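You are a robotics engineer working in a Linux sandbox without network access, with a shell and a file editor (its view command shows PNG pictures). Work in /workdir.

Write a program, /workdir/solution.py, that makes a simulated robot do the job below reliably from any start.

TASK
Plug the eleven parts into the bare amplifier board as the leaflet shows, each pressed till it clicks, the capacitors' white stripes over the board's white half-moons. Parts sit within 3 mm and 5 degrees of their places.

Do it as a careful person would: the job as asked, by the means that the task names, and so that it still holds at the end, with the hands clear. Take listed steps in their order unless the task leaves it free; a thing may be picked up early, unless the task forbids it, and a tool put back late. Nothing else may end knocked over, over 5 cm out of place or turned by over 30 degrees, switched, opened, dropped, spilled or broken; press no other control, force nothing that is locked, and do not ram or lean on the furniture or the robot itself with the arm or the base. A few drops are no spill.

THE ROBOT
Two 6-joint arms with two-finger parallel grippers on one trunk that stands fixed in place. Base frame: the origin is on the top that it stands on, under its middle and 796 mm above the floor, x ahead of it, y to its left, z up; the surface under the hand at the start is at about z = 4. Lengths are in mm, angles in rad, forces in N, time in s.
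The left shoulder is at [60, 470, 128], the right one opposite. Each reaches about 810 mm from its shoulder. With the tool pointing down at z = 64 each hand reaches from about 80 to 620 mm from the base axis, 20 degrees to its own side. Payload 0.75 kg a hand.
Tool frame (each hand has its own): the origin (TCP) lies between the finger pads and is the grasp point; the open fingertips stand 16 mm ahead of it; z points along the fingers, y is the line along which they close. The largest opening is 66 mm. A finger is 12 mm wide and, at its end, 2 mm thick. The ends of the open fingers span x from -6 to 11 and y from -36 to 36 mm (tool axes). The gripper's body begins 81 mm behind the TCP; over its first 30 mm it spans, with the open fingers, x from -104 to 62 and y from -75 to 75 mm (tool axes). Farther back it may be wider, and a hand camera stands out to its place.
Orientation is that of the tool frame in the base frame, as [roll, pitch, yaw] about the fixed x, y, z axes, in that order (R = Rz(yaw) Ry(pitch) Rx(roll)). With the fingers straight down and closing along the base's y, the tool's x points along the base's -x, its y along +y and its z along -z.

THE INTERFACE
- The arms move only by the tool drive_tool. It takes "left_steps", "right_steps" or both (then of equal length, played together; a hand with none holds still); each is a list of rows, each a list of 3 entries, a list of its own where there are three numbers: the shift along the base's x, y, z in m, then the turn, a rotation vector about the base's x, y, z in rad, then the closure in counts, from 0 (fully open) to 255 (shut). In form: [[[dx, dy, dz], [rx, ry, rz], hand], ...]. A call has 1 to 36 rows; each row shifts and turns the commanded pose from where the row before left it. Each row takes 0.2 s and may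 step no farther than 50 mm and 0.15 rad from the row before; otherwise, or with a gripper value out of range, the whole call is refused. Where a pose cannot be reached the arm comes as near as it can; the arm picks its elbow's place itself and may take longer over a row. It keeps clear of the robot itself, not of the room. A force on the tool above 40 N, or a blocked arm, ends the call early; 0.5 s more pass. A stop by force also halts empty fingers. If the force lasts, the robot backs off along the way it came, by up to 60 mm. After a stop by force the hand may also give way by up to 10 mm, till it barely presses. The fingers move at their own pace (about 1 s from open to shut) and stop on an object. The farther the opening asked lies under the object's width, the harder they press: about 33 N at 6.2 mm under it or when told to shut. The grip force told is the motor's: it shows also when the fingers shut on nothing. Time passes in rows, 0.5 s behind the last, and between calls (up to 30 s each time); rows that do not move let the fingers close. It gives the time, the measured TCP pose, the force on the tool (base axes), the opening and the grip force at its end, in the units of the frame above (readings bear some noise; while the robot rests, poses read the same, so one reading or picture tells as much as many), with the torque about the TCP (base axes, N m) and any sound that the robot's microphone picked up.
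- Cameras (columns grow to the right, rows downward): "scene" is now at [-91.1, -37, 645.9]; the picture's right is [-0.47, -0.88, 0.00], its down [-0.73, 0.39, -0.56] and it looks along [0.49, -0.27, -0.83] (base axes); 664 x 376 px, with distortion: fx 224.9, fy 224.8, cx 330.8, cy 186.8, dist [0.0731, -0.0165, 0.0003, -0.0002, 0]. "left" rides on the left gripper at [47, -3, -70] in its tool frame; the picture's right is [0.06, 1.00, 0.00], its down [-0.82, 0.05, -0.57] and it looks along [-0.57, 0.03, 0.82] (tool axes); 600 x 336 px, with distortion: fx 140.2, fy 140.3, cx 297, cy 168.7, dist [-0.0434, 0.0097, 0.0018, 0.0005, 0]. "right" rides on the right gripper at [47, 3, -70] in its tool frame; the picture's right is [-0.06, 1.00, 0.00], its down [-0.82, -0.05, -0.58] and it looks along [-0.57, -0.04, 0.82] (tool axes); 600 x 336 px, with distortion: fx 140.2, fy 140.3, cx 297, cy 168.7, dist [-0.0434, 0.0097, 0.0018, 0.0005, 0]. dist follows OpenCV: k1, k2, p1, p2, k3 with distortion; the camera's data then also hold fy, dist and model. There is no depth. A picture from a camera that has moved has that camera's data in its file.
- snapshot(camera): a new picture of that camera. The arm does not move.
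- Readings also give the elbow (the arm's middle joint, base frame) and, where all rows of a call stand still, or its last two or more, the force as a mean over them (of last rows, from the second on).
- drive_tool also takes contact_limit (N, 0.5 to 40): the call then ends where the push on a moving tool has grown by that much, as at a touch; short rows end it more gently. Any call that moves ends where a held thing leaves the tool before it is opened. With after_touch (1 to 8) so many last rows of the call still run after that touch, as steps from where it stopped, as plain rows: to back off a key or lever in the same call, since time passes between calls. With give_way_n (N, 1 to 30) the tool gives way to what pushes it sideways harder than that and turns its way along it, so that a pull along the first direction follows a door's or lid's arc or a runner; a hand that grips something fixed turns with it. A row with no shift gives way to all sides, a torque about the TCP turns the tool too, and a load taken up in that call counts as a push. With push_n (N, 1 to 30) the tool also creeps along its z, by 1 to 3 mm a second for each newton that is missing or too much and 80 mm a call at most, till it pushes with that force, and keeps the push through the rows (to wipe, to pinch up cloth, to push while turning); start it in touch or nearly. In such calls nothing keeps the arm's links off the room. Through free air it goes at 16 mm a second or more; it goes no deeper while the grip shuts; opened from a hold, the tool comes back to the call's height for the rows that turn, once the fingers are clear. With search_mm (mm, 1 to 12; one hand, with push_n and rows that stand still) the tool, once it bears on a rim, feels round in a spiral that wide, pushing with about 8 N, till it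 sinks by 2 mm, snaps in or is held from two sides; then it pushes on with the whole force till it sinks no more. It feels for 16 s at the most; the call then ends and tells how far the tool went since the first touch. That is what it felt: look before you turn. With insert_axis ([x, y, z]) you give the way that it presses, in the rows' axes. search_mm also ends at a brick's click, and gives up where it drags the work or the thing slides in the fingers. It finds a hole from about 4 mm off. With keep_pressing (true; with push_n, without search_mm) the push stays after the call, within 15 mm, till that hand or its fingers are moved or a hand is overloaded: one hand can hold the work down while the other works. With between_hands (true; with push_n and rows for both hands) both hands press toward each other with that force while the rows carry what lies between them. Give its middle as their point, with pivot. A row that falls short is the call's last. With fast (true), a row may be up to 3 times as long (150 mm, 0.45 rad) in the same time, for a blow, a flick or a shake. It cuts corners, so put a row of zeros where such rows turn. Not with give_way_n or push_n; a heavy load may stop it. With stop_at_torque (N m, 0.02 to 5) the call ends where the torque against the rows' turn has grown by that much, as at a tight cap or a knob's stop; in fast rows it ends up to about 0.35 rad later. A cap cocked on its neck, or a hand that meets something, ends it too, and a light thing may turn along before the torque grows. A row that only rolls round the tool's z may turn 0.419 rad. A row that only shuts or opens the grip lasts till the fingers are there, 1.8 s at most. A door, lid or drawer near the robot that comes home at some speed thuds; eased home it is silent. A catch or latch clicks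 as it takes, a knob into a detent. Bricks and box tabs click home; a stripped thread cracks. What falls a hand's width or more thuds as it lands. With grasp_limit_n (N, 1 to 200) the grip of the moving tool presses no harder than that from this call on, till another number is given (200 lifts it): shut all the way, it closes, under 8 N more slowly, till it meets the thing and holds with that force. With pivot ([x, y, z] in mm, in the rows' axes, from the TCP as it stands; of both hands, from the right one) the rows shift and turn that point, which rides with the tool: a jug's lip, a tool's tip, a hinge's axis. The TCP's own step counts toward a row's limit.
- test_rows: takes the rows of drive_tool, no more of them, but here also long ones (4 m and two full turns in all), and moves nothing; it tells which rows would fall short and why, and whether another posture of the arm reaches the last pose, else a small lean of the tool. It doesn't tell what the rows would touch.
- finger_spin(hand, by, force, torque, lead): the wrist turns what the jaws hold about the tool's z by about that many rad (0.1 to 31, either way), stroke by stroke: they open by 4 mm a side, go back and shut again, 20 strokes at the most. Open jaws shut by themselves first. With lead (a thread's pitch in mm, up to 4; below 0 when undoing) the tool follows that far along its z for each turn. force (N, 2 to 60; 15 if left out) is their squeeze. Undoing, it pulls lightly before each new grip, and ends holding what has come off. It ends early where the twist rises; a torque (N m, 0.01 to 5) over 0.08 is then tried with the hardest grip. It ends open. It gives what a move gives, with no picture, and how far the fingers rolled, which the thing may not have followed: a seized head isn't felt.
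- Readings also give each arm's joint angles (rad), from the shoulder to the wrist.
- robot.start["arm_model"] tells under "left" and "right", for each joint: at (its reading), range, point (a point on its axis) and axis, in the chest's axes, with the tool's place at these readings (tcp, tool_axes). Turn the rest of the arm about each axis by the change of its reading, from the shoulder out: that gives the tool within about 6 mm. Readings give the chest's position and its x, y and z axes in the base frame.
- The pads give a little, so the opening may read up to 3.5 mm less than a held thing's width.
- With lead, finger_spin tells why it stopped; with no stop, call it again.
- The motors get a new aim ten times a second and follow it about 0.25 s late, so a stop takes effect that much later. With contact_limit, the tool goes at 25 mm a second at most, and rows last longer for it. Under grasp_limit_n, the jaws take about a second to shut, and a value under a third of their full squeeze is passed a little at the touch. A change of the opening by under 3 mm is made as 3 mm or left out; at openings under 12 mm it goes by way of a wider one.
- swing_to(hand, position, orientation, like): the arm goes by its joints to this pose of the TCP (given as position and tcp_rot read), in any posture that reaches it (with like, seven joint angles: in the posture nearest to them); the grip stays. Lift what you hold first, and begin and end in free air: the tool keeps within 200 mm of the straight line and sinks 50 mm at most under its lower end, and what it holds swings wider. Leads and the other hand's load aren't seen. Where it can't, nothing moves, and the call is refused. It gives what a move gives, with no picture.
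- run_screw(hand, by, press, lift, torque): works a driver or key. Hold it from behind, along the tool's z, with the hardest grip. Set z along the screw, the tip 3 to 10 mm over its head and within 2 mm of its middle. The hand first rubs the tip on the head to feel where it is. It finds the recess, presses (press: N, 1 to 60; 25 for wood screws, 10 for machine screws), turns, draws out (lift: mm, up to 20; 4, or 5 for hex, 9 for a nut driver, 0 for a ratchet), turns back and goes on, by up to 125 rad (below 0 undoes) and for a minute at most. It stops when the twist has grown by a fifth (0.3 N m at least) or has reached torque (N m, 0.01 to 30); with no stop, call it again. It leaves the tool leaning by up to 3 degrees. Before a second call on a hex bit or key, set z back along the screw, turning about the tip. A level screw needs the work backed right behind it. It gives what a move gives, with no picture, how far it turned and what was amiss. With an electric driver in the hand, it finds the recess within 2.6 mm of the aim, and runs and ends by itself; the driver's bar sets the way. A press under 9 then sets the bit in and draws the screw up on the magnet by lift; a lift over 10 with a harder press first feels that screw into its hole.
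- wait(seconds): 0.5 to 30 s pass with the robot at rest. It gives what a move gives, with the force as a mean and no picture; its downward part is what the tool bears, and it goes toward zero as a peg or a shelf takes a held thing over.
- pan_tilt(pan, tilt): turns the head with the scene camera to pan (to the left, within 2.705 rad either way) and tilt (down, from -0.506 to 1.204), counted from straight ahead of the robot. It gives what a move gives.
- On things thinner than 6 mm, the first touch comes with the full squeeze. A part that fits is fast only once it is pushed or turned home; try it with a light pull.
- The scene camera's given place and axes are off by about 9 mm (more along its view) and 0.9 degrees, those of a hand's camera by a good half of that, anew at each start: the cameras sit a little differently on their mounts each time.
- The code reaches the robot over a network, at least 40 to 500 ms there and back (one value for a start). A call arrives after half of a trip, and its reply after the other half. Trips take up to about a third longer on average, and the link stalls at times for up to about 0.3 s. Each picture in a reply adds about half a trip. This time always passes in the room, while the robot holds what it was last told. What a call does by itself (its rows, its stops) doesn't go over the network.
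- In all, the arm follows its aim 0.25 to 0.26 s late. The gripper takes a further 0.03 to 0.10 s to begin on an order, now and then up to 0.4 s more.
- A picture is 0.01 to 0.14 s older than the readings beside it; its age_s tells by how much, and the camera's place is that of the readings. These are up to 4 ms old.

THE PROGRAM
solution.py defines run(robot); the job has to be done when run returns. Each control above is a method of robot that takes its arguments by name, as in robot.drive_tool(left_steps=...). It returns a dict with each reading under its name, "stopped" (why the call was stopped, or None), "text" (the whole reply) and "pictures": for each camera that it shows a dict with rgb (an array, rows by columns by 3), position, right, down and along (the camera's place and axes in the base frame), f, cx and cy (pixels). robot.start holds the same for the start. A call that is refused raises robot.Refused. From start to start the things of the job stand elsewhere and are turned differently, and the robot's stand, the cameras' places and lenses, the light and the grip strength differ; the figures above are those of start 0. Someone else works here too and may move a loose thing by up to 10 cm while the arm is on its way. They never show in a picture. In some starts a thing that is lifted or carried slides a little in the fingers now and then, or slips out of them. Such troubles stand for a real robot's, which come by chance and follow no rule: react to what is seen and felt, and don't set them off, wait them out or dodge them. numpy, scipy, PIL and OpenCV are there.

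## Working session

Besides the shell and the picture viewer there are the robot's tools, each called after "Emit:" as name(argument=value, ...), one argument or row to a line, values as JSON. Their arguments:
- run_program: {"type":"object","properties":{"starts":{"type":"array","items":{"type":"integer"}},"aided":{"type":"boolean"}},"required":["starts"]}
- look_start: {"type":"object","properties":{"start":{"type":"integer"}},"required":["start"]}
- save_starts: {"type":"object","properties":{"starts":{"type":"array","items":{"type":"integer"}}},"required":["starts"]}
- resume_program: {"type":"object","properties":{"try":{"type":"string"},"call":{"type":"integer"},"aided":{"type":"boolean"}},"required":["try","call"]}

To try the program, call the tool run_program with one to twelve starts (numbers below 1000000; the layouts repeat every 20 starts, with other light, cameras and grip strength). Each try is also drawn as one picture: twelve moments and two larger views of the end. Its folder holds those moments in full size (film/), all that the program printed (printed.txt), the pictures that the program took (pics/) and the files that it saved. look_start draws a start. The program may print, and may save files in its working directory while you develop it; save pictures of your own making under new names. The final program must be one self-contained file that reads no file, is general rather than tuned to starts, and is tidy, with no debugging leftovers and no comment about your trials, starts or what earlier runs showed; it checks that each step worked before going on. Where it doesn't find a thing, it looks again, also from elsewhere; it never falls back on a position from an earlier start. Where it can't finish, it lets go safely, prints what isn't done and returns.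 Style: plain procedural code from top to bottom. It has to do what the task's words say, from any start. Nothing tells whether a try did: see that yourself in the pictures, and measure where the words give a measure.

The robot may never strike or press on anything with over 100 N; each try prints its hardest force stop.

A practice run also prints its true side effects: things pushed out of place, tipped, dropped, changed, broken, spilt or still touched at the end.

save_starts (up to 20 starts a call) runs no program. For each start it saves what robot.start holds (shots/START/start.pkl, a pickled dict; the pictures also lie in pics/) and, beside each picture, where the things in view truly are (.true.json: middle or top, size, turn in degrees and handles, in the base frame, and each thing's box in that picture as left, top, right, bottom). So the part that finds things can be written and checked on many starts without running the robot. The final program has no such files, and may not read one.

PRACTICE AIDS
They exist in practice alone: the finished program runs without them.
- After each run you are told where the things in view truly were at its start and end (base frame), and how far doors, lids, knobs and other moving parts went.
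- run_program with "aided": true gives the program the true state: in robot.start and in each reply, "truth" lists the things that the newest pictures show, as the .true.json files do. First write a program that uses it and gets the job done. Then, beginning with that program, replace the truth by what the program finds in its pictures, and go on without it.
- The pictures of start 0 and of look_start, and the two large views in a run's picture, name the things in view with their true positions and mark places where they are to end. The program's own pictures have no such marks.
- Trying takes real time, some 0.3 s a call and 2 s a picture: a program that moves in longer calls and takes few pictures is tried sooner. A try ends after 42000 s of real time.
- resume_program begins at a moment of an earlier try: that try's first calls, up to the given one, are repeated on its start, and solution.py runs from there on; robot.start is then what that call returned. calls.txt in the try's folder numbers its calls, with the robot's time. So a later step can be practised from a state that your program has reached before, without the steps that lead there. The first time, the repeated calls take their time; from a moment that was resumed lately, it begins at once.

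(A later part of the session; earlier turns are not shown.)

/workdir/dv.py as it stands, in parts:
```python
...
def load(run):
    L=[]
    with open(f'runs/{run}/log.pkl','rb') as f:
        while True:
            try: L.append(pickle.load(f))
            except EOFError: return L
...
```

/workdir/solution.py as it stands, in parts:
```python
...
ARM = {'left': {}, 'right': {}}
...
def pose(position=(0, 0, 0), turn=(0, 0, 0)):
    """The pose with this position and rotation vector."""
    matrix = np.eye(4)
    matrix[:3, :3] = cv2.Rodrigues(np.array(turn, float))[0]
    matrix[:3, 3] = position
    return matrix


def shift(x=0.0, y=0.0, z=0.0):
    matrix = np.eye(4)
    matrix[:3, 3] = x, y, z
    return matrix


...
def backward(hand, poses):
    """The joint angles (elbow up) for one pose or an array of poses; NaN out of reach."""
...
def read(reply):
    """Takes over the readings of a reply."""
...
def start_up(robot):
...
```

Emit:
run_program(
  starts=[24,31,40,22,43,28],
  aided=true,
)

```text
start 24: the program ran to its end; ended at 290 s after 150 calls; force stops 0; side effects: none; picture: runs/008_start24/film.png
truly, at the start (base frame, mm): bare amplifier board in its holder middle [357.0, -105.0, 16.0], turned -90.0 degrees; yellow transformer middle [274.0, 27.0, 12.0], turned -105.0 degrees; tall black striped capacitor middle [389.0, -260.0, 29.0], turned 90.0 degrees; tall black striped capacitor middle [387.0, 45.0, 29.0], turned -90.0 degrees; upright cooling block middle [390.0, -360.0, 27.0], turned -90.0 degrees; copper choke coil middle [390.0, -310.0, 23.0], turned -90.0 degrees; red film capacitor middle [332.0, 5.0, 10.0], turned -103.0 degrees; short blue striped capacitor middle [385.0, 11.0, 10.0], turned -101.0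 degrees; orange speaker relay middle [327.0, 145.0, 22.0], turned -90.0 degrees; orange speaker relay middle [329.0, -284.0, 22.0], turned -90.0 degrees; green terminal block middle [286.0, 71.0, 10.0], turned 95.0 degrees; green terminal block middle [330.0, -336.0, 21.0], turned -90.0 degrees; pink slotted parts stand middle [357.0, 95.0, 10.0], turned -90.0 degrees; amplifier leaflet middle [513.0, -37.0, 147.0], turned -90.0 degrees; red test probe middle [269.0, -64.0, 6.0], turned 87.0 degrees; black test probe middle [233.0, -49.0, 6.0], turned 91.0 degrees
truly, at the end (base frame, mm): bare amplifier board in its holder middle [357.0, -105.0, 16.0], turned -90.0 degrees; yellow transformer middle [274.0, 27.0, 12.0], turned -105.0 degrees; tall black striped capacitor middle [389.0, -260.0, 29.0], turned 90.0 degrees; tall black striped capacitor middle [387.0, 45.0, 29.0], turned -90.0 degrees; upright cooling block middle [390.0, -360.0, 27.0], turned -90.0 degrees; copper choke coil middle [390.0, -310.0, 23.0], turned -90.0 degrees; red film capacitor middle [332.0, 5.0, 10.0], turned -103.0 degrees; short blue striped capacitor middle [385.0, 11.0, 10.0], turned -101.0 degrees; orange speaker relay middle [327.0, 145.0, 22.0], turned -90.0 degrees; orange speaker relay middle [329.0, -284.0, 22.0], turned -90.0 degrees; green terminal block middle [286.0, 71.0, 10.0], turned 95.0 degrees; green terminal block middle [330.0, -336.0, 21.0], turned -90.0 degrees; black test lead middle [238.0, -358.0, 3.0]; blue test lead middle [265.0, -363.0, 3.0]; soldering iron cord middle [273.0, 403.0, 9.0]; blue rag middle [329.0, 380.0, 15.0], its own corners [[360.0, 442.0, 1.0], [445.0, 324.0, 21.0], [342.0, 355.0, 38.0], [226.0, 486.0, 4.0]], 27% lying open
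truly, parts that move: multimeter range dial turns from -120 (shut) to 80 (open) degrees: 0 at the start, 0 to 0 on the way, 0 at the end; multimeter zero knob turns from -90 (shut) to 90 (open) degrees: -60 at the start, -60 to -60 on the way, -60 at the end; multimeter needle turns from -3 (shut) to 96 (open) degrees: -0 at the start, -0 to -0 on the way, -0 at the end
 [209.8, 349.3, 228.4] [3.135, -0.009, 3.135]
 [210.5, -349.9, 227.7] [-3.131, -0.009, -3.14]
11
right 8 [ 350.88 -102.     24.89    0.      0.      0.01] [0.52 0.08 0.04 0.23 0.65 1.67] [  0.3  -17.12  -4.33   3.05  -4.38  -0.59]
[[-0.91, 0.89, 0.47], [0.19, -0.15, -0.32]] -> [-0.3   0.03 -0.33 -0.25  0.32  0.33]
[[0.28, -0.72, -0.01], [0.8, 0.02, -0.01], [0.48, 0.67, 0.1], [0.86, 0.17, -0.01], [-0.96, -1.01, -0.01]] -> [-1.09 -0.69  1.2  -0.59  0.16  0.01]
[[0.96, -0.14, 0.1], [-0.74, 1.31, -0.19], [1.43, -1.09, 0.15], [0.43, 0.41, -0.05], [-0.43, 0.51, 0.18]] -> [-1.27 -0.18  0.66  0.25  0.4  -0.27]
[[0.65, 1.35, -0.04], [0.95, 0.86, 0.12], [-0.42, -0.04, 0.38], [-0.35, -0.3, 0.44], [-0.41, 0.68, -0.56]] -> [-0.69  0.3   0.84  0.4   1.07 -0.52]
[[0.46, 0.36, -0.14], [-0.63, -0.2, -0.14], [2.19, 0.25, 0.37], [-0.29, 0.83, -0.54], [0.33, 0.09, 0.15]] -> [ 0.82  0.66  0.57  0.3  -0.35 -0.26]
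[[1.42, 0.28, 0.18], [1.04, 0.02, -0.11], [0.99, -0.02, -0.17], [-0.81, -0.04, -0.28], [0.76, 0.48, 0.18]] -> [-0.53  1.3   1.06  0.15 -0.47 -0.06]
bias [  2.49 -20.09  -1.59   0.37   1.43  -0.84]
stopped in row 2 (right hand): the force on the tool changed by as much as was asked; the commanded pose now lies on the row's line, as far along as the tool got
bias [ 2.17 -5.99 -2.57  0.37  6.75  0.02]
bias [ 2.69 -1.48 -4.32  0.05  6.3  -0.8 ]
bias [ 2.86  0.13 -5.35  0.33  9.52 -0.44]
bias [ 1.91 -0.24 -5.68  2.45  9.59 -2.11]
left 14 [ 356.14 -105.71   24.71    0.      0.     -0.  ] [-1.33  0.23 -0.04  2.95 -1.16  0.53] [  0.2  -21.2  -13.15   4.63   2.67 -11.53]

start 31: the program ran to its end; ended at 333 s after 145 calls; force stops 0; side effects: none; picture: runs/008_start31/film.png
truly, at the start (base frame, mm): bare amplifier board in its holder middle [359.0, -96.0, 16.0], turned -92.0 degrees; yellow transformer middle [387.0, 145.0, 25.0], turned -90.0 degrees; tall black striped capacitor middle [387.0, -255.0, 29.0], turned 90.0 degrees; tall black striped capacitor middle [227.0, 71.0, 9.0], turned 164.0 degrees; upright cooling block middle [387.0, -355.0, 27.0], turned -90.0 degrees; copper choke coil middle [387.0, -305.0, 23.0], turned -90.0 degrees; red film capacitor middle [327.0, 95.0, 23.0], turned -90.0 degrees; short blue striped capacitor middle [429.0, 76.0, 11.0], turned -80.0 degrees; orange speaker relay middle [259.0, 105.0, 8.0], turned -22.0 degrees; orange speaker relay middle [327.0, -279.0, 22.0], turned -90.0 degrees; green terminal block middle [327.0, 45.0, 21.0], turned -90.0 degrees; green terminal block middle [327.0, -331.0, 21.0], turned -90.0 degrees; pink slotted parts stand middle [357.0, 95.0, 10.0], turned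 -90.0 degrees; amplifier leaflet middle [513.0, -37.0, 147.0], turned -90.0 degrees; white slotted parts stand middle [357.0, -305.0, 10.0], turned -90.0 degrees; red test probe middle [269.0, -64.0, 6.0], turned 87.0 degrees
truly, at the end (base frame, mm): bare amplifier board in its holder middle [359.0, -96.0, 16.0], turned -92.0 degrees; yellow transformer middle [387.0, 145.0, 25.0], turned -90.0 degrees; tall black striped capacitor middle [387.0, -255.0, 29.0], turned 90.0 degrees; tall black striped capacitor middle [227.0, 71.0, 9.0], turned 164.0 degrees; upright cooling block middle [387.0, -355.0, 27.0], turned -90.0 degrees; copper choke coil middle [387.0, -305.0, 23.0], turned -90.0 degrees; red film capacitor middle [327.0, 95.0, 23.0], turned -90.0 degrees; short blue striped capacitor middle [429.0, 76.0, 11.0], turned -80.0 degrees; orange speaker relay middle [264.0, 105.0, 8.0], turned -15.0 degrees; orange speaker relay middle [327.0, -279.0, 22.0], turned -90.0 degrees; green terminal block middle [327.0, 45.0, 21.0], turned -90.0 degrees; green terminal block middle [327.0, -331.0, 21.0], turned -90.0 degrees; black test lead middle [238.0, -358.0, 3.0]; soldering iron cord middle [273.0, 403.0, 9.0]; blue test lead middle [265.0, -363.0, 3.0]; blue rag middle [329.0, 380.0, 15.0], its own corners [[360.0, 442.0, 1.0], [445.0, 324.0, 21.0], [342.0, 355.0, 38.0], [226.0, 486.0, 4.0]], 27% lying open
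truly, parts that move: multimeter range dial turns from -120 (shut) to 80 (open) degrees: 0 at the start, 0 to 0 on the way, 0 at the end; multimeter needle turns from -3 (shut) to 96 (open) degrees: -0 at the start, -0 to -0 on the way, -0 at the end; multimeter zero knob turns from -90 (shut) to 90 (open) degrees: -60 at the start, -60 to -60 on the way, -60 at the end
 [209.8, 349.5, 228.1] [3.136, -0.009, 3.138]
 [210.8, -350.5, 227.9] [-3.133, -0.009, -3.14]
11
right 8 [370.36 -91.13  24.99   0.     0.    -0.03] [ 0.33  0.15 -0.56  0.97 -3.49 -3.79] [ -2.01 -16.89  -7.94   4.1    3.12  -0.33]
[[-0.81, 0.55, -0.14], [0.42, -0.22, 0.2], [0.05, 0.35, 0.08], [-0.81, 1.13, 0.2], [-0.33, 0.31, 0.21]] -> [-0.68 -0.33  0.01  0.23  0.74 -0.26]
[[-0.47, 0.93, 0.13], [1.41, -0.49, 0.15], [0.32, 0.97, -0.04], [1.19, -0.38, 0.03], [0.44, -0.59, 0.12]] -> [ 0.79  1.45  1.05 -0.06 -0.3   0.16]
[[2.05, 0.57, -0.13], [0.52, 0.16, 0.15], [0.05, 0.25, 0.33], [-0.21, 0.25, 0.16], [-0.14, 0.04, 0.05]] -> [-1.42 -0.45 -0.19  0.04  0.25  0.17]
[[0.72, 0.16, 0.08], [0.85, 0.24, -0.46], [0.54, 0.71, 0.2], [0.43, -0.23, 0.66], [0.34, 0.03, -0.11]] -> [ 0.43 -1.5   0.95 -0.34 -0.62  0.44]
[[0.17, -0.24, 0.16], [0.16, -0.05, 0.16]] -> [ 0.44 -0.72  0.07 -0.2   0.02 -0.04]
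[[1.52, 0.83, 0.05], [0.12, -0.01, 0.01]] -> [ 0.33  0.69  0.24 -0.21  0.2  -0.06]
bias [ -0.54 -10.18  -6.41   1.05  -3.76  -2.75]
stopped in row 2 (right hand): the force on the tool changed by as much as was asked; the commanded pose now lies on the row's line, as far along as the tool got
bias [ 0.64 -0.74 -6.8   0.58  1.75 -0.12]
bias [  1.26  -1.46 -10.38   1.51   8.25   0.54]
bias [-1.91  0.4  -6.91  2.27  2.13 -1.22]
bias [ -3.     3.11 -10.96   1.92   4.56  -1.33]
left 14 [364.71 -88.29  24.72   0.     0.    -0.02] [ 0.78  0.07 -0.09  1.24  1.84 -2.08] [ -0.9  -24.03  -8.36   6.78  -0.53 -15.09]

start 40: the program ran to its end; ended at 276 s after 154 calls; force stops 0; side effects: none; picture: runs/008_start40/film.png
truly, at the start (base frame, mm): bare amplifier board in its holder middle [357.0, -105.0, 16.0], turned -90.0 degrees; yellow transformer middle [387.0, 145.0, 25.0], turned -90.0 degrees; tall black striped capacitor middle [387.0, -255.0, 29.0], turned 90.0 degrees; tall black striped capacitor middle [387.0, 45.0, 29.0], turned -90.0 degrees; upright cooling block middle [387.0, -355.0, 27.0], turned -90.0 degrees; copper choke coil middle [387.0, -305.0, 23.0], turned -90.0 degrees; red film capacitor middle [262.0, 68.0, 13.0], turned -25.0 degrees; short blue striped capacitor middle [427.0, 49.0, 11.0], turned 116.0 degrees; orange speaker relay middle [276.0, 145.0, 9.0], turned 88.0 degrees; orange speaker relay middle [327.0, -279.0, 22.0], turned -90.0 degrees; green terminal block middle [327.0, 45.0, 21.0], turned -90.0 degrees; green terminal block middle [327.0, -331.0, 21.0], turned -90.0 degrees; pink slotted parts stand middle [357.0, 95.0, 10.0], turned -90.0 degrees; amplifier leaflet middle [513.0, -37.0,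 147.0], turned -90.0 degrees; red test probe middle [269.0, -64.0, 6.0], turned 87.0 degrees; black test probe middle [233.0, -49.0, 6.0], turned 91.0 degrees
truly, at the end (base frame, mm): bare amplifier board in its holder middle [357.0, -105.0, 16.0], turned -90.0 degrees; yellow transformer middle [387.0, 145.0, 25.0], turned -90.0 degrees; tall black striped capacitor middle [387.0, -255.0, 29.0], turned 90.0 degrees; tall black striped capacitor middle [387.0, 45.0, 29.0], turned -90.0 degrees; upright cooling block middle [387.0, -355.0, 27.0], turned -90.0 degrees; copper choke coil middle [387.0, -305.0, 23.0], turned -90.0 degrees; red film capacitor middle [262.0, 68.0, 13.0], turned -25.0 degrees; short blue striped capacitor middle [427.0, 49.0, 11.0], turned 116.0 degrees; orange speaker relay middle [276.0, 145.0, 9.0], turned 88.0 degrees; orange speaker relay middle [327.0, -279.0, 22.0], turned -90.0 degrees; green terminal block middle [327.0, 45.0, 21.0], turned -90.0 degrees; green terminal block middle [327.0, -331.0, 21.0], turned -90.0 degrees; black test lead middle [238.0, -358.0, 3.0]; soldering iron cord middle [273.0, 403.0, 9.0]; blue test lead middle [265.0, -363.0, 3.0]; blue rag middle [329.0, 380.0, 15.0], its own corners [[360.0, 442.0, 1.0], [445.0, 324.0, 21.0], [342.0, 355.0, 38.0], [226.0, 486.0, 4.0]], 27% lying open
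truly, parts that move: multimeter range dial turns from -120 (shut) to 80 (open) degrees: 0 at the start, 0 to 0 on the way, 0 at the end; multimeter zero knob turns from -90 (shut) to 90 (open) degrees: -60 at the start, -60 to -60 on the way, -60 at the end; multimeter needle turns from -3 (shut) to 96 (open) degrees: -0 at the start, -0 to -0 on the way, -0 at the end
 [210.8, 350.0, 228.1] [3.133, -0.011, -3.141]
 [210.7, -349.5, 227.9] [-3.135, -0.011, 3.142]
11
right 8 [ 361.99 -107.76   24.51    0.      0.     -0.01] [ 0.06 -0.28  0.53 -1.21 -1.62 -2.64] [ -0.32 -17.92  -5.47   3.43   0.2    1.87]
[[0.15, 1.24, -0.11], [0.51, 0.25, -0.1], [0.6, 0.34, -0.1], [0.59, 0.32, -0.1], [-0.17, -0.89, -0.1]] -> [-0.01 -0.57  0.54 -0.24 -0.16  0.06]
[[2.17, 0.84, -0.3], [1.64, 0.22, -0.02], [0.13, 0.52, -0.09], [-0.72, -0.57, 0.02], [0.78, -0.11, -0.03]] -> [ 0.31  0.37  1.37  0.12 -0.58  0.03]
[[0.93, 0.77, -0.27], [0.64, 0.52, -0.04], [0.41, 0.67, 0.18], [0.15, -0.32, 0.55], [-0.54, -0.1, 0.15]] -> [-0.26 -0.64  0.51  0.05 -0.    0.45]
[[0.34, -0.11, -0.1], [-0.45, 0.13, -0.19], [0.39, 1.19, -0.22], [0.57, 0.65, 0.27], [0.43, 0.62, 0.04]] -> [ 1.44  0.63  1.61  0.12  0.32 -0.29]
[[1.06, 0.19, -0.01], [0.79, -0.31, -0.18], [0.24, -0.42, -0.3], [-0.36, 0.55, 0.2], [0.01, 0.28, 0.49]] -> [-0.45  1.15  0.73  0.23 -0.12  0.53]
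[[1.82, 1.43, 0.37], [1.25, 1.18, 0.09], [-1.28, 0.01, -0.02], [-0.02, 0.82, -0.03], [0.94, 0.84, 0.08]] -> [ 0.47  0.87  1.85  0.97 -0.04 -0.09]
bias [ -1.74 -19.14  -5.89   0.27   2.51  -1.49]
stopped in row 2 (right hand): the force on the tool changed by as much as was asked; the commanded pose now lies on the row's line, as far along as the tool got
bias [-0.44 -9.32 -2.81  2.07  3.64 -1.22]
bias [-1.33 -3.14 -1.59  0.64 -0.34 -2.11]
bias [-0.95  0.38 -3.99  2.88 -2.   -2.82]
bias [-0.23  1.78 -8.77  3.7   3.34 -1.6 ]
left 14 [ 358.65 -107.65   24.8     0.      0.      0.  ] [ 1.5  -0.12 -0.03 -5.02 -0.17  0.5 ] [  0.3  -24.21  -3.79  -6.56  -7.73   3.28]

start 22: the program ran to its end; ended at 276 s after 150 calls; force stops 0; side effects: none; picture: runs/008_start22/film.png
truly, at the start (base frame, mm): bare amplifier board in its holder middle [357.0, -105.0, 16.0], turned -90.0 degrees; yellow transformer middle [387.0, 145.0, 25.0], turned -90.0 degrees; tall black striped capacitor middle [387.0, -255.0, 29.0], turned 90.0 degrees; tall black striped capacitor middle [282.0, 85.0, 12.0], turned -125.0 degrees; upright cooling block middle [387.0, -355.0, 27.0], turned -90.0 degrees; copper choke coil middle [387.0, -305.0, 23.0], turned -90.0 degrees; red film capacitor middle [327.0, 95.0, 23.0], turned -90.0 degrees; short blue striped capacitor middle [387.0, 95.0, 24.0], turned 90.0 degrees; orange speaker relay middle [327.0, 145.0, 22.0], turned -90.0 degrees; orange speaker relay middle [327.0, -279.0, 22.0], turned -90.0 degrees; green terminal block middle [327.0, 45.0, 21.0], turned -90.0 degrees; green terminal block middle [327.0, -331.0, 21.0], turned -90.0 degrees; amplifier leaflet middle [513.0, -37.0, 147.0], turned -90.0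 degrees; pink slotted parts stand middle [357.0, 95.0, 10.0], turned -90.0 degrees; red test probe middle [269.0, -64.0, 6.0], turned 87.0 degrees; black test probe middle [233.0, -49.0, 6.0], turned 91.0 degrees
truly, at the end (base frame, mm): bare amplifier board in its holder middle [357.0, -105.0, 16.0], turned -90.0 degrees; yellow transformer middle [387.0, 145.0, 25.0], turned -90.0 degrees; tall black striped capacitor middle [387.0, -255.0, 29.0], turned 90.0 degrees; tall black striped capacitor middle [282.0, 85.0, 12.0], turned -125.0 degrees; upright cooling block middle [387.0, -355.0, 27.0], turned -90.0 degrees; copper choke coil middle [387.0, -305.0, 23.0], turned -90.0 degrees; red film capacitor middle [327.0, 95.0, 23.0], turned -90.0 degrees; short blue striped capacitor middle [387.0, 95.0, 24.0], turned 90.0 degrees; orange speaker relay middle [327.0, 145.0, 22.0], turned -90.0 degrees; orange speaker relay middle [327.0, -279.0, 22.0], turned -90.0 degrees; green terminal block middle [327.0, 45.0, 21.0], turned -90.0 degrees; green terminal block middle [327.0, -331.0, 21.0], turned -90.0 degrees; black test lead middle [238.0, -358.0, 3.0]; blue test lead middle [265.0, -363.0, 3.0]; soldering iron cord middle [273.0, 403.0, 9.0]; blue rag middle [329.0, 380.0, 15.0], its own corners [[360.0, 442.0, 1.0], [445.0, 324.0, 21.0], [342.0, 355.0, 38.0], [226.0, 486.0, 4.0]], 27% lying open
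truly, parts that move: multimeter range dial turns from -120 (shut) to 80 (open) degrees: 0 at the start, 0 to 0 on the way, 0 at the end; multimeter zero knob turns from -90 (shut) to 90 (open) degrees: -60 at the start, -60 to -60 on the way, -60 at the end; multimeter needle turns from -3 (shut) to 96 (open) degrees: -0 at the start, -0 to -0 on the way, -0 at the end
 [210.8, 349.9, 228.3] [3.131, -0.012, -3.14]
 [209.9, -349.7, 227.9] [-3.133, -0.011, 3.14]
11
right 8 [ 352.12 -104.6    24.93    0.      0.      0.  ] [ 0.62  0.36 -0.13 -1.22  1.25 -2.22] [ -4.03 -12.79  -9.35   7.58  -1.11  -9.13]
[[0.74, 1.11, 0.01], [0.79, 1.22, 0.01], [-0.6, -0.8, -0.01], [-0.18, -0.52, 0.11], [1.79, 2.25, 0.01]] -> [ 1.88  1.53 -0.53  0.27 -0.3   0.  ]
[[0.82, 0.2, -0.25], [0.85, 0.13, 0.2], [0.84, 0.12, 0.19], [0.12, 0.31, 0.2], [0.03, -0.31, 0.31]] -> [-0.36 -0.2   0.95 -0.34 -0.23 -0.14]
[[0.2, -0.27, 0.34], [0.07, 0.4, -0.12], [-0.26, -0.08, 0.11], [0.64, 1.49, 0.08], [-0.34, 0.09, 0.19]] -> [ 0.14  0.19  0.49  0.4   0.41 -0.24]
[[1.82, 1.58, -0.15], [0.47, 0.07, 0.22], [0.36, 0.5, 0.02], [-0.01, -0.89, 0.44], [0.08, 0.55, 0.19]] -> [-0.09 -0.55  0.17 -0.19 -0.17 -0.14]
[[0.07, 0.92, -0.06], [1.0, 0.44, -0.07], [-0.63, 0.68, -0.2], [0.35, 0.58, -0.19], [0.44, 0.57, -0.19]] -> [-0.35 -0.49 -0.25  0.18  0.19  0.19]
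[[2.89, -0.2, -0.12], [1.12, 0.51, -0.52], [-0.2, 0.76, -0.07], [-0.26, -1.37, 0.37], [-0.07, 1.31, -0.35]] -> [-0.58  0.53  0.09  0.06 -0.45 -0.33]
bias [  0.72 -13.96 -10.54  -0.82   2.15  -0.82]
stopped in row 1 (right hand): the force on the tool changed by as much as was asked; the commanded pose now lies on the row's line, as far along as the tool got
bias [-0.82 -7.16 -2.08 -0.29  5.14 -1.58]
bias [-0.5  -9.29 -3.56 -2.47  8.8   0.49]
bias [ 2.01 -8.31  0.45 -3.72  6.17  1.36]
bias [ 0.85 -7.92  0.04 -2.52  8.95 -0.98]
left 14 [ 355.84 -109.19   24.42    0.      0.     -0.01] [ 0.06  0.09 -0.16 -2.06 -1.39  2.07] [  1.39 -26.7   -5.62  -6.32  -1.94   6.6 ]

start 43: the program ran to its end; ended at 287 s after 135 calls; force stops 0; side effects: none; picture: runs/008_start43/film.png
truly, at the start (base frame, mm): bare amplifier board in its holder middle [357.0, -205.0, 16.0], turned -90.0 degrees; yellow transformer middle [387.0, 45.0, 25.0], turned -90.0 degrees; tall black striped capacitor middle [380.0, -350.0, 29.0], turned 89.0 degrees; tall black striped capacitor middle [387.0, -55.0, 29.0], turned -90.0 degrees; upright cooling block middle [379.0, -450.0, 27.0], turned -91.0 degrees; copper choke coil middle [379.0, -400.0, 23.0], turned -91.0 degrees; red film capacitor middle [269.0, 32.0, 13.0], turned -99.0 degrees; short blue striped capacitor middle [239.0, -8.0, 7.0], turned 82.0 degrees; orange speaker relay middle [327.0, 45.0, 22.0], turned -90.0 degrees; orange speaker relay middle [320.0, -373.0, 22.0], turned -91.0 degrees; green terminal block middle [327.0, -55.0, 21.0], turned -90.0 degrees; green terminal block middle [319.0, -425.0, 21.0], turned -91.0 degrees; teal soldering iron middle [419.0, 400.0, 19.0], turned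 0.0 degrees; white slotted parts stand middle [349.0, -400.0, 10.0], turned -91.0 degrees; soldering iron rest top [425.0, 400.0, 3.0], turned -90.0 degrees; blue test lead middle [265.0, -463.0, 3.0]
truly, at the end (base frame, mm): bare amplifier board in its holder middle [357.0, -205.0, 16.0], turned -90.0 degrees; yellow transformer middle [387.0, 45.0, 25.0], turned -90.0 degrees; tall black striped capacitor middle [380.0, -350.0, 29.0], turned 89.0 degrees; tall black striped capacitor middle [387.0, -55.0, 29.0], turned -90.0 degrees; upright cooling block middle [379.0, -450.0, 27.0], turned -91.0 degrees; copper choke coil middle [379.0, -400.0, 23.0], turned -91.0 degrees; red film capacitor middle [269.0, 32.0, 13.0], turned -99.0 degrees; short blue striped capacitor middle [239.0, -8.0, 7.0], turned 82.0 degrees; orange speaker relay middle [327.0, 45.0, 22.0], turned -90.0 degrees; orange speaker relay middle [320.0, -373.0, 22.0], turned -91.0 degrees; green terminal block middle [327.0, -55.0, 21.0], turned -90.0 degrees; green terminal block middle [319.0, -425.0, 21.0], turned -91.0 degrees; soldering iron cord middle [273.0, 303.0, 9.0]; blue rag middle [329.0, 280.0, 15.0], its own corners [[360.0, 342.0, 1.0], [445.0, 224.0, 21.0], [342.0, 255.0, 38.0], [226.0, 386.0, 4.0]], 27% lying open; black test lead middle [238.0, -458.0, 3.0]; blue test lead middle [265.0, -463.0, 3.0]
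truly, parts that move: multimeter range dial turns from -120 (shut) to 80 (open) degrees: 0 at the start, 0 to 0 on the way, 0 at the end; multimeter zero knob turns from -90 (shut) to 90 (open) degrees: -60 at the start, -60 to -60 on the way, -60 at the end; multimeter needle turns from -3 (shut) to 96 (open) degrees: -0 at the start, -0 to -0 on the way, -0 at the end; desoldering pump plunger slides from 0 (shut) to 85 (open) mm: -0 at the start, -0 to -0 on the way, -0 at the end
 [211.2, 350.0, 228.1] [3.133, -0.012, 3.14]
 [210.7, -350.5, 228.1] [-3.136, -0.014, -3.14]
11
right 8 [ 366.38 -215.16   25.2     0.      0.     -0.02] [-0.01  0.32 -0.05 -4.12 -1.05  4.02] [ -3.49 -12.04  -8.68   6.29   2.64  -4.97]
[[0.43, 1.86, 0.21], [0.19, 0.36, 0.31], [1.16, -0.28, -0.07], [-1.51, -0.21, -0.53], [0.44, 1.4, 0.36]] -> [-0.98  1.27 -0.01  0.6   0.35  0.44]
[[-0.22, -0.08, -0.19]] -> [ 0.2   0.45 -0.2  -0.32  0.25  0.22]
[[0.93, 0.45, -0.23], [1.01, 0.52, -0.12], [-1.23, 0.33, 0.58], [0.66, 0.38, 0.1], [1.12, 0.48, 0.04]] -> [ 0.76  0.49  1.04  0.57  0.   -0.19]
[[1.48, 0.65, 0.18], [1.65, 0.7, 0.12], [0.09, -0.09, 0.34]] -> [-0.1   0.32 -1.   -0.24  0.28 -0.34]
[[0.1, 0.04, 0.21]] -> [-2.26  0.57  0.09 -0.    0.42  0.32]
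[[0.79, 0.65, -0.28], [0.78, 0.56, 0.47], [0.46, 0.25, 0.13], [0.54, 0.34, 0.06], [-0.69, -0.75, -0.01]] -> [ 1.08 -0.44  0.75  0.11  0.14  0.31]
bias [ -0.21 -16.21  -9.2    0.98   5.79   1.3 ]
stopped in row 2 (right hand): the force on the tool changed by as much as was asked; the commanded pose now lies on the row's line, as far along as the tool got
bias [-0.54 -2.66 -5.04  3.57  3.93 -0.37]
bias [-1.19 -2.42 -8.78  3.44  7.09  0.78]
bias [ 0.14  0.85 -9.83  2.7   6.69 -0.22]
bias [ 0.59 -1.66 -9.06  3.01  7.46  2.58]
left 14 [ 358.98 -205.76   24.69    0.      0.      0.  ] [ 0.07  0.57 -0.32  0.61  0.36 -2.02] [  1.13 -27.5   -7.15   1.07  -2.04  -6.08]

start 28: the program ran to its end; ended at 276 s after 142 calls; force stops 0; side effects: none; picture: runs/008_start28/film.png
truly, at the start (base frame, mm): bare amplifier board in its holder middle [357.0, -205.0, 16.0], turned -90.0 degrees; yellow transformer middle [387.0, 45.0, 25.0], turned -90.0 degrees; tall black striped capacitor middle [386.0, -352.0, 29.0], turned 90.0 degrees; tall black striped capacitor middle [387.0, -55.0, 29.0], turned -90.0 degrees; upright cooling block middle [387.0, -452.0, 27.0], turned -90.0 degrees; copper choke coil middle [387.0, -402.0, 23.0], turned -90.0 degrees; red film capacitor middle [283.0, 55.0, 9.0], turned -92.0 degrees; short blue striped capacitor middle [239.0, 18.0, 7.0], turned 147.0 degrees; orange speaker relay middle [328.0, -19.0, 22.0], turned 90.0 degrees; orange speaker relay middle [327.0, -377.0, 22.0], turned -90.0 degrees; green terminal block middle [296.0, -89.0, 10.0], turned -18.0 degrees; green terminal block middle [327.0, -429.0, 21.0], turned -90.0 degrees; teal soldering iron middle [419.0, 400.0, 19.0], turned 0.0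 degrees; soldering iron rest top [425.0, 400.0, 3.0], turned -90.0 degrees; blue rag middle [329.0, 280.0, 15.0], its own corners [[360.0, 342.0, 1.0], [444.0, 224.0, 21.0], [342.0, 255.0, 38.0], [225.0, 386.0, 4.0]], 27% lying open; soldering iron cord middle [273.0, 303.0, 9.0]
truly, at the end (base frame, mm): bare amplifier board in its holder middle [357.0, -205.0, 16.0], turned -90.0 degrees; yellow transformer middle [387.0, 45.0, 25.0], turned -90.0 degrees; tall black striped capacitor middle [386.0, -352.0, 29.0], turned 90.0 degrees; tall black striped capacitor middle [387.0, -55.0, 29.0], turned -90.0 degrees; upright cooling block middle [387.0, -452.0, 27.0], turned -90.0 degrees; copper choke coil middle [387.0, -402.0, 23.0], turned -90.0 degrees; red film capacitor middle [283.0, 55.0, 9.0], turned -92.0 degrees; short blue striped capacitor middle [239.0, 18.0, 7.0], turned 147.0 degrees; orange speaker relay middle [328.0, -19.0, 22.0], turned 90.0 degrees; orange speaker relay middle [327.0, -377.0, 22.0], turned -90.0 degrees; green terminal block middle [296.0, -89.0, 10.0], turned -18.0 degrees; green terminal block middle [327.0, -429.0, 21.0], turned -90.0 degrees; soldering iron cord middle [273.0, 303.0, 9.0]; black test lead middle [238.0, -458.0, 3.0]; blue test lead middle [265.0, -463.0, 3.0]; blue rag middle [329.0, 280.0, 15.0], its own corners [[360.0, 342.0, 1.0], [444.0, 224.0, 21.0], [342.0, 255.0, 38.0], [225.0, 386.0, 4.0]], 27% lying open
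truly, parts that move: multimeter range dial turns from -120 (shut) to 80 (open) degrees: 0 at the start, 0 to 0 on the way, 0 at the end; desoldering pump plunger slides from 0 (shut) to 85 (open) mm: -0 at the start, -0 to -0 on the way, -0 at the end; multimeter needle turns from -3 (shut) to 96 (open) degrees: -0 at the start, -0 to -0 on the way, -0 at the end
 [211.3, 350.1, 227.7] [3.138, -0.003, -3.14]
 [211.3, -349.6, 228.0] [-3.131, -0.01, 3.141]
11
right 8 [ 364.99 -213.58   25.04    0.      0.     -0.03] [-1.25  0.2  -0.05 -0.69 -0.17 -2.94] [ 0.56 -9.31 -8.89  0.47  0.16  6.28]
[[-0.07, 0.21, 0.31]] -> [-0.13 -0.75 -0.53 -0.17  0.07 -0.3 ]
[[0.64, 1.49, 0.06], [-0.93, 0.09, -0.0], [0.88, -0.55, 0.45], [-0.79, 1.73, 0.06], [0.02, 0.05, 0.05]] -> [-0.07  1.55  1.43  0.69  0.44  0.01]
[[0.15, 0.98, 0.12], [0.5, 0.02, 0.09], [0.7, 0.11, 0.09], [-0.03, -0.27, 0.42], [-0.36, 0.34, 0.25]] -> [-1.2  -0.64  0.76 -0.25  0.02 -0.03]
[[1.22, -0.0, -0.05], [-0.4, -0.58, -0.02], [0.96, -0.07, -0.22], [0.96, 0.02, -0.33], [-0.37, 0.02, 0.01]] -> [-0.76 -0.44  1.12 -0.43 -0.1  -0.04]
[[-0.34, -0.16, 0.25], [1.0, 0.68, -0.37], [0.08, 0.84, -0.14], [-0.69, 0.0, 0.77], [-0.38, -0.05, -0.26]] -> [-0.11 -0.07  0.32  0.05  0.25  0.26]
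[[1.27, 1.24, -0.22], [1.38, 0.2, 0.18], [-0.31, -0.21, 0.28], [0.0, -0.47, -0.86], [-0.13, 0.33, 0.22]] -> [-1.08 -0.34  1.23 -0.08 -0.18 -0.68]
bias [  1.39 -15.66  -8.68   0.32   2.42   4.97]
stopped in row 2 (right hand): the force on the tool changed by as much as was asked; the commanded pose now lies on the row's line, as far along as the tool got
bias [ 0.08 -3.89 -9.16  0.67  7.44  0.71]
bias [-0.65 -0.   -9.82 -0.41 10.96 -1.22]
bias [-1.22 -0.18 -7.66 -0.5   9.85  0.54]
bias [-1.86  1.73 -8.9   1.39  8.3  -2.44]
left 13 [ 363.34 -211.94   25.01    0.      0.     -0.02] [-1.93  0.85 -1.18  2.78 -4.15 -1.59] [  0.3  -23.31  -6.93   2.49  -6.26  -4.96]
```

```bash
cd /workdir && cat > t11.py <<'E'
import solution as S, numpy as np, sys
from dv import load
np.set_printoptions(precision=1,suppress=True,linewidth=200,formatter={'float':lambda x:f'{x:6.1f}'})
L=load(sys.argv[1]); h='right'
class R: start=L[0][2]
S.start_up(R); C=S.shift(210,-350,230)@S.DOWN; pa=pq=S.backward(h,C); pj=0; cnt=0
for i,(n,k,o) in enumerate(L[1:]):
    if n=='drive_tool' and 'right_steps' in k:
        for d,rv,g in k['right_steps']:
            C[:3,3]+=np.array(d)*1000; C[:3,:3]=S.pose(turn=rv)[:3,:3]@C[:3,:3]
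        S.read(o); q=S.ARM[h]['joints']; a=S.backward(h,C); j=np.array(o['right_joint angles'])[[0,1,3,4,5,6]]
        if i>30 and np.abs(q-pq).max()<0.2 and cnt<30: cnt+=1; print(len(k['right_steps']),'da',(a-pa)*1000,'dq',(q-pq)*1000,'dj',((j-pj)*1000).round().astype(int),'lag',(a-q)*1000)
        pa,pq,pj=a,q,j
E
python t11.py 008_start22
```

```text
6 da [   2.0   14.3   72.5    0.2  -87.1    5.0] dq [   3.8   13.1   69.3   -2.1  -92.2    9.1] dj [  4  14  70  -4 -90  11] lag [  -0.5   -5.7   -7.9    2.0    3.7   -0.7]
1 da [   0.0    0.0   -0.0    0.0   -5.6    0.0] dq [  -0.2    3.0   -0.4    0.2    1.0   -0.2] dj [0 2 0 0 0 0] lag [  -0.3   -8.6   -7.5    1.7   -2.9   -0.4]
1 da [   0.0    0.0    0.0    0.0   -6.1    0.0] dq [  -0.3    1.1    0.1    0.3  -11.5   -0.5] dj [  0   2   0   0 -13   0] lag [  -0.1   -9.7   -7.6    1.4    2.5    0.1]
1 da [   0.0    0.0    0.0   -0.0   11.2    0.0] dq [  -0.4   -0.7    1.9    1.8   -0.2    1.1] dj [0 0 0 2 2 0] lag [   0.3   -9.0   -9.5   -0.3   13.9   -1.0]
1 da [  -0.0    0.0    0.0   -0.0    2.2    0.0] dq [   0.9    1.5   -2.4   -1.3   18.7   -0.5] dj [ 0  0  0  0 18  0] lag [  -0.6  -10.5   -7.1    1.0   -2.6   -0.5]
1 da [   0.0    0.0    0.0   -1.2  -19.0    0.0] dq [  -0.2   -1.0    1.4   -0.5  -19.3   -0.3] dj [  0   0   0  -2 -20   0] lag [  -0.4   -9.6   -8.5    0.2   -2.2   -0.2]
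5 da [   0.0  -27.9   -0.0    0.0    0.0    0.0] dq [  -1.7    1.3   -8.3   -0.2    3.5   -1.5] dj [-2  0 -7  0  2 -2] lag [   1.3  -38.7   -0.3    0.4   -5.7    1.3]
6 da [   9.5   57.9   53.7   -0.4  -85.7   12.8] dq [   6.1   36.5   54.6    1.6  -84.6    2.4] dj [  7  37  54   0 -83   4] lag [   4.6   -4.1    1.0   -2.5   -4.3   11.9]
1 da [   0.0    0.0    0.0   -1.9   -3.2    4.8] dq [   0.7    0.0    5.5   -1.0   -8.0    9.0] dj [ 0  0  5  0 -9  8] lag [   3.9   -4.1   -4.5   -3.4    0.5    7.7]
1 da [  -0.0    0.0    0.0   -2.1   -3.0   -0.0] dq [   0.0    0.1    0.2    0.0   -0.3   -0.0] dj [0 0 0 0 0 0] lag [   3.9   -4.2   -4.7   -5.5   -2.2    7.7]
1 da [   0.0    0.0    0.0   -2.1   -2.9    0.0] dq [   0.8    0.7    0.5   -4.7   -2.7    3.0] dj [ 0  0  0 -4 -2  4] lag [   3.1   -4.9   -5.2   -2.9   -2.4    4.8]
1 da [   0.0    0.0    0.0    7.7   -1.2    0.0] dq [   0.7    0.9    1.8    0.8   -4.9    2.3] dj [ 2  3  2  0 -3  2] lag [   2.4   -5.8   -7.0    4.1    1.3    2.5]
1 da [   0.0    0.0   -0.0   -8.1    7.8  -11.4] dq [   2.2    1.4   -1.7   -5.6    5.2    1.7] dj [ 2  0  0 -5  3  0] lag [   0.3   -7.1   -5.4    1.6    3.9  -10.6]
1 da [   0.0    2.9    0.0    0.0   -0.0   -0.0] dq [   0.4   -0.3    0.8   -0.0   -0.5    0.4] dj [0 0 0 0 0 0] lag [  -0.1   -4.0   -6.2    1.6    4.4  -10.9]
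6 da [  -3.2   74.8   44.2   53.5  -75.6  -80.1] dq [  -4.2   58.2   49.7   64.9  -86.4  -88.4] dj [ -3  60  49  62 -86 -87] lag [  -4.6   -1.4   -4.6    5.1    4.6   -6.3]
1 da [   0.0   -0.0    0.0   -8.9    0.0   -5.3] dq [  -0.0    4.8    0.2   -4.8   -0.2   -6.3] dj [ 0  3  0 -5  0 -6] lag [  -4.6   -6.2   -4.8    0.9    4.8   -5.3]
1 da [  -0.0    0.0    0.0    9.6    0.0   -0.0] dq [  -3.3    0.9   -1.8    9.0    3.6   -3.0] dj [-4  0  0 12  2 -5] lag [  -1.4   -7.1   -3.0    1.5    1.2   -2.4]
1 da [   0.0    0.0    0.0    0.0    8.2   -0.0] dq [  -1.7   -1.0    0.8   -5.8    5.8    4.5] dj [-2  2  0 -7  5  5] lag [   0.4   -6.2   -3.8    7.3    3.5   -6.9]
1 da [  -0.0   -0.0    0.0    9.3  -10.6    0.0] dq [   0.7   -0.4    0.9    8.7   -7.4   -6.8] dj [ 0  0  0  9 -5 -7] lag [  -0.3   -5.8   -4.7    8.0    0.4   -0.1]
1 da [   0.0    0.0    0.0    0.9    8.4    0.0] dq [  -0.5    0.1    0.3    3.4    0.5   -1.4] dj [0 0 0 2 0 0] lag [   0.2   -5.9   -5.0    5.4    8.2    1.3]
1 da [   0.0    1.3   -0.0   -0.0   -0.0    0.0] dq [  -0.4    0.7   -0.4    0.6    1.5   -0.0] dj [0 0 0 2 0 0] lag [   0.6   -5.2   -4.6    4.8    6.8    1.3]
6 da [   4.3   38.5   65.9   51.1  -77.3  -65.1] dq [   3.9   34.2   56.5   47.5  -73.3  -60.8] dj [  3  33  58  47 -75 -59] lag [   6.7   -8.1    0.4   -3.7   -6.7    6.9]
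1 da [   0.0    0.0    0.0    5.6  -10.0    0.0] dq [   4.6   -1.3    2.8   -3.2  -17.2    5.8] dj [  4   0   2   0 -16   0] lag [   2.0   -6.9   -2.3    5.1    0.4    1.0]
1 da [  -0.0    0.0    0.0   -7.8   -1.9   -0.0] dq [  -0.9    0.9   -0.4   -1.5    2.0   -3.1] dj [ 0  0  1 -3  0  0] lag [   2.9   -7.7   -1.9   -1.2   -3.4    4.1]
1 da [   0.0    0.0    0.0    9.4   -2.3    0.0] dq [   0.1    0.2    0.3    9.4   -5.3    0.0] dj [ 0  0  0  8 -5  0] lag [   2.8   -7.9   -2.2   -1.2   -0.5    4.1]
1 da [  -0.0    0.0    0.0  -13.1    9.0   -3.3] dq [   0.6   -0.4    1.6  -10.8    0.9    2.9] dj [ 0  0  2 -8  0  0] lag [   2.2   -7.5   -3.7   -3.4    7.6   -2.1]
1 da [   0.0    0.0    0.0   10.6   -8.4    0.0] dq [  -0.4    1.8    0.3   -0.5    0.3   -2.4] dj [0 2 0 0 1 0] lag [   2.6   -9.3   -4.1    7.6   -1.0    0.3]
1 da [   0.0    1.5    0.0   -0.0    0.0    0.0] dq [   0.2    0.6   -0.7    0.6    0.9    1.4] dj [0 0 0 0 0 0] lag [   2.4   -8.4   -3.3    7.0   -1.9   -1.1]
6 da [  -6.7   23.6   70.0   13.4  -84.3  -17.5] dq [  -4.5   24.1   54.7   11.0  -74.9  -18.6] dj [ -5  23  56  12 -74 -19] lag [   0.3  -11.4    6.3    2.4   -8.1   -1.7]
1 da [   0.0    0.0    0.0    2.1   -3.3    0.0] dq [  -0.4    0.5    7.2    6.0   -8.9   -2.7] dj [-2  0  7  6 -8 -2] lag [   0.7  -11.9   -0.9   -1.5   -2.5    1.0]
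```

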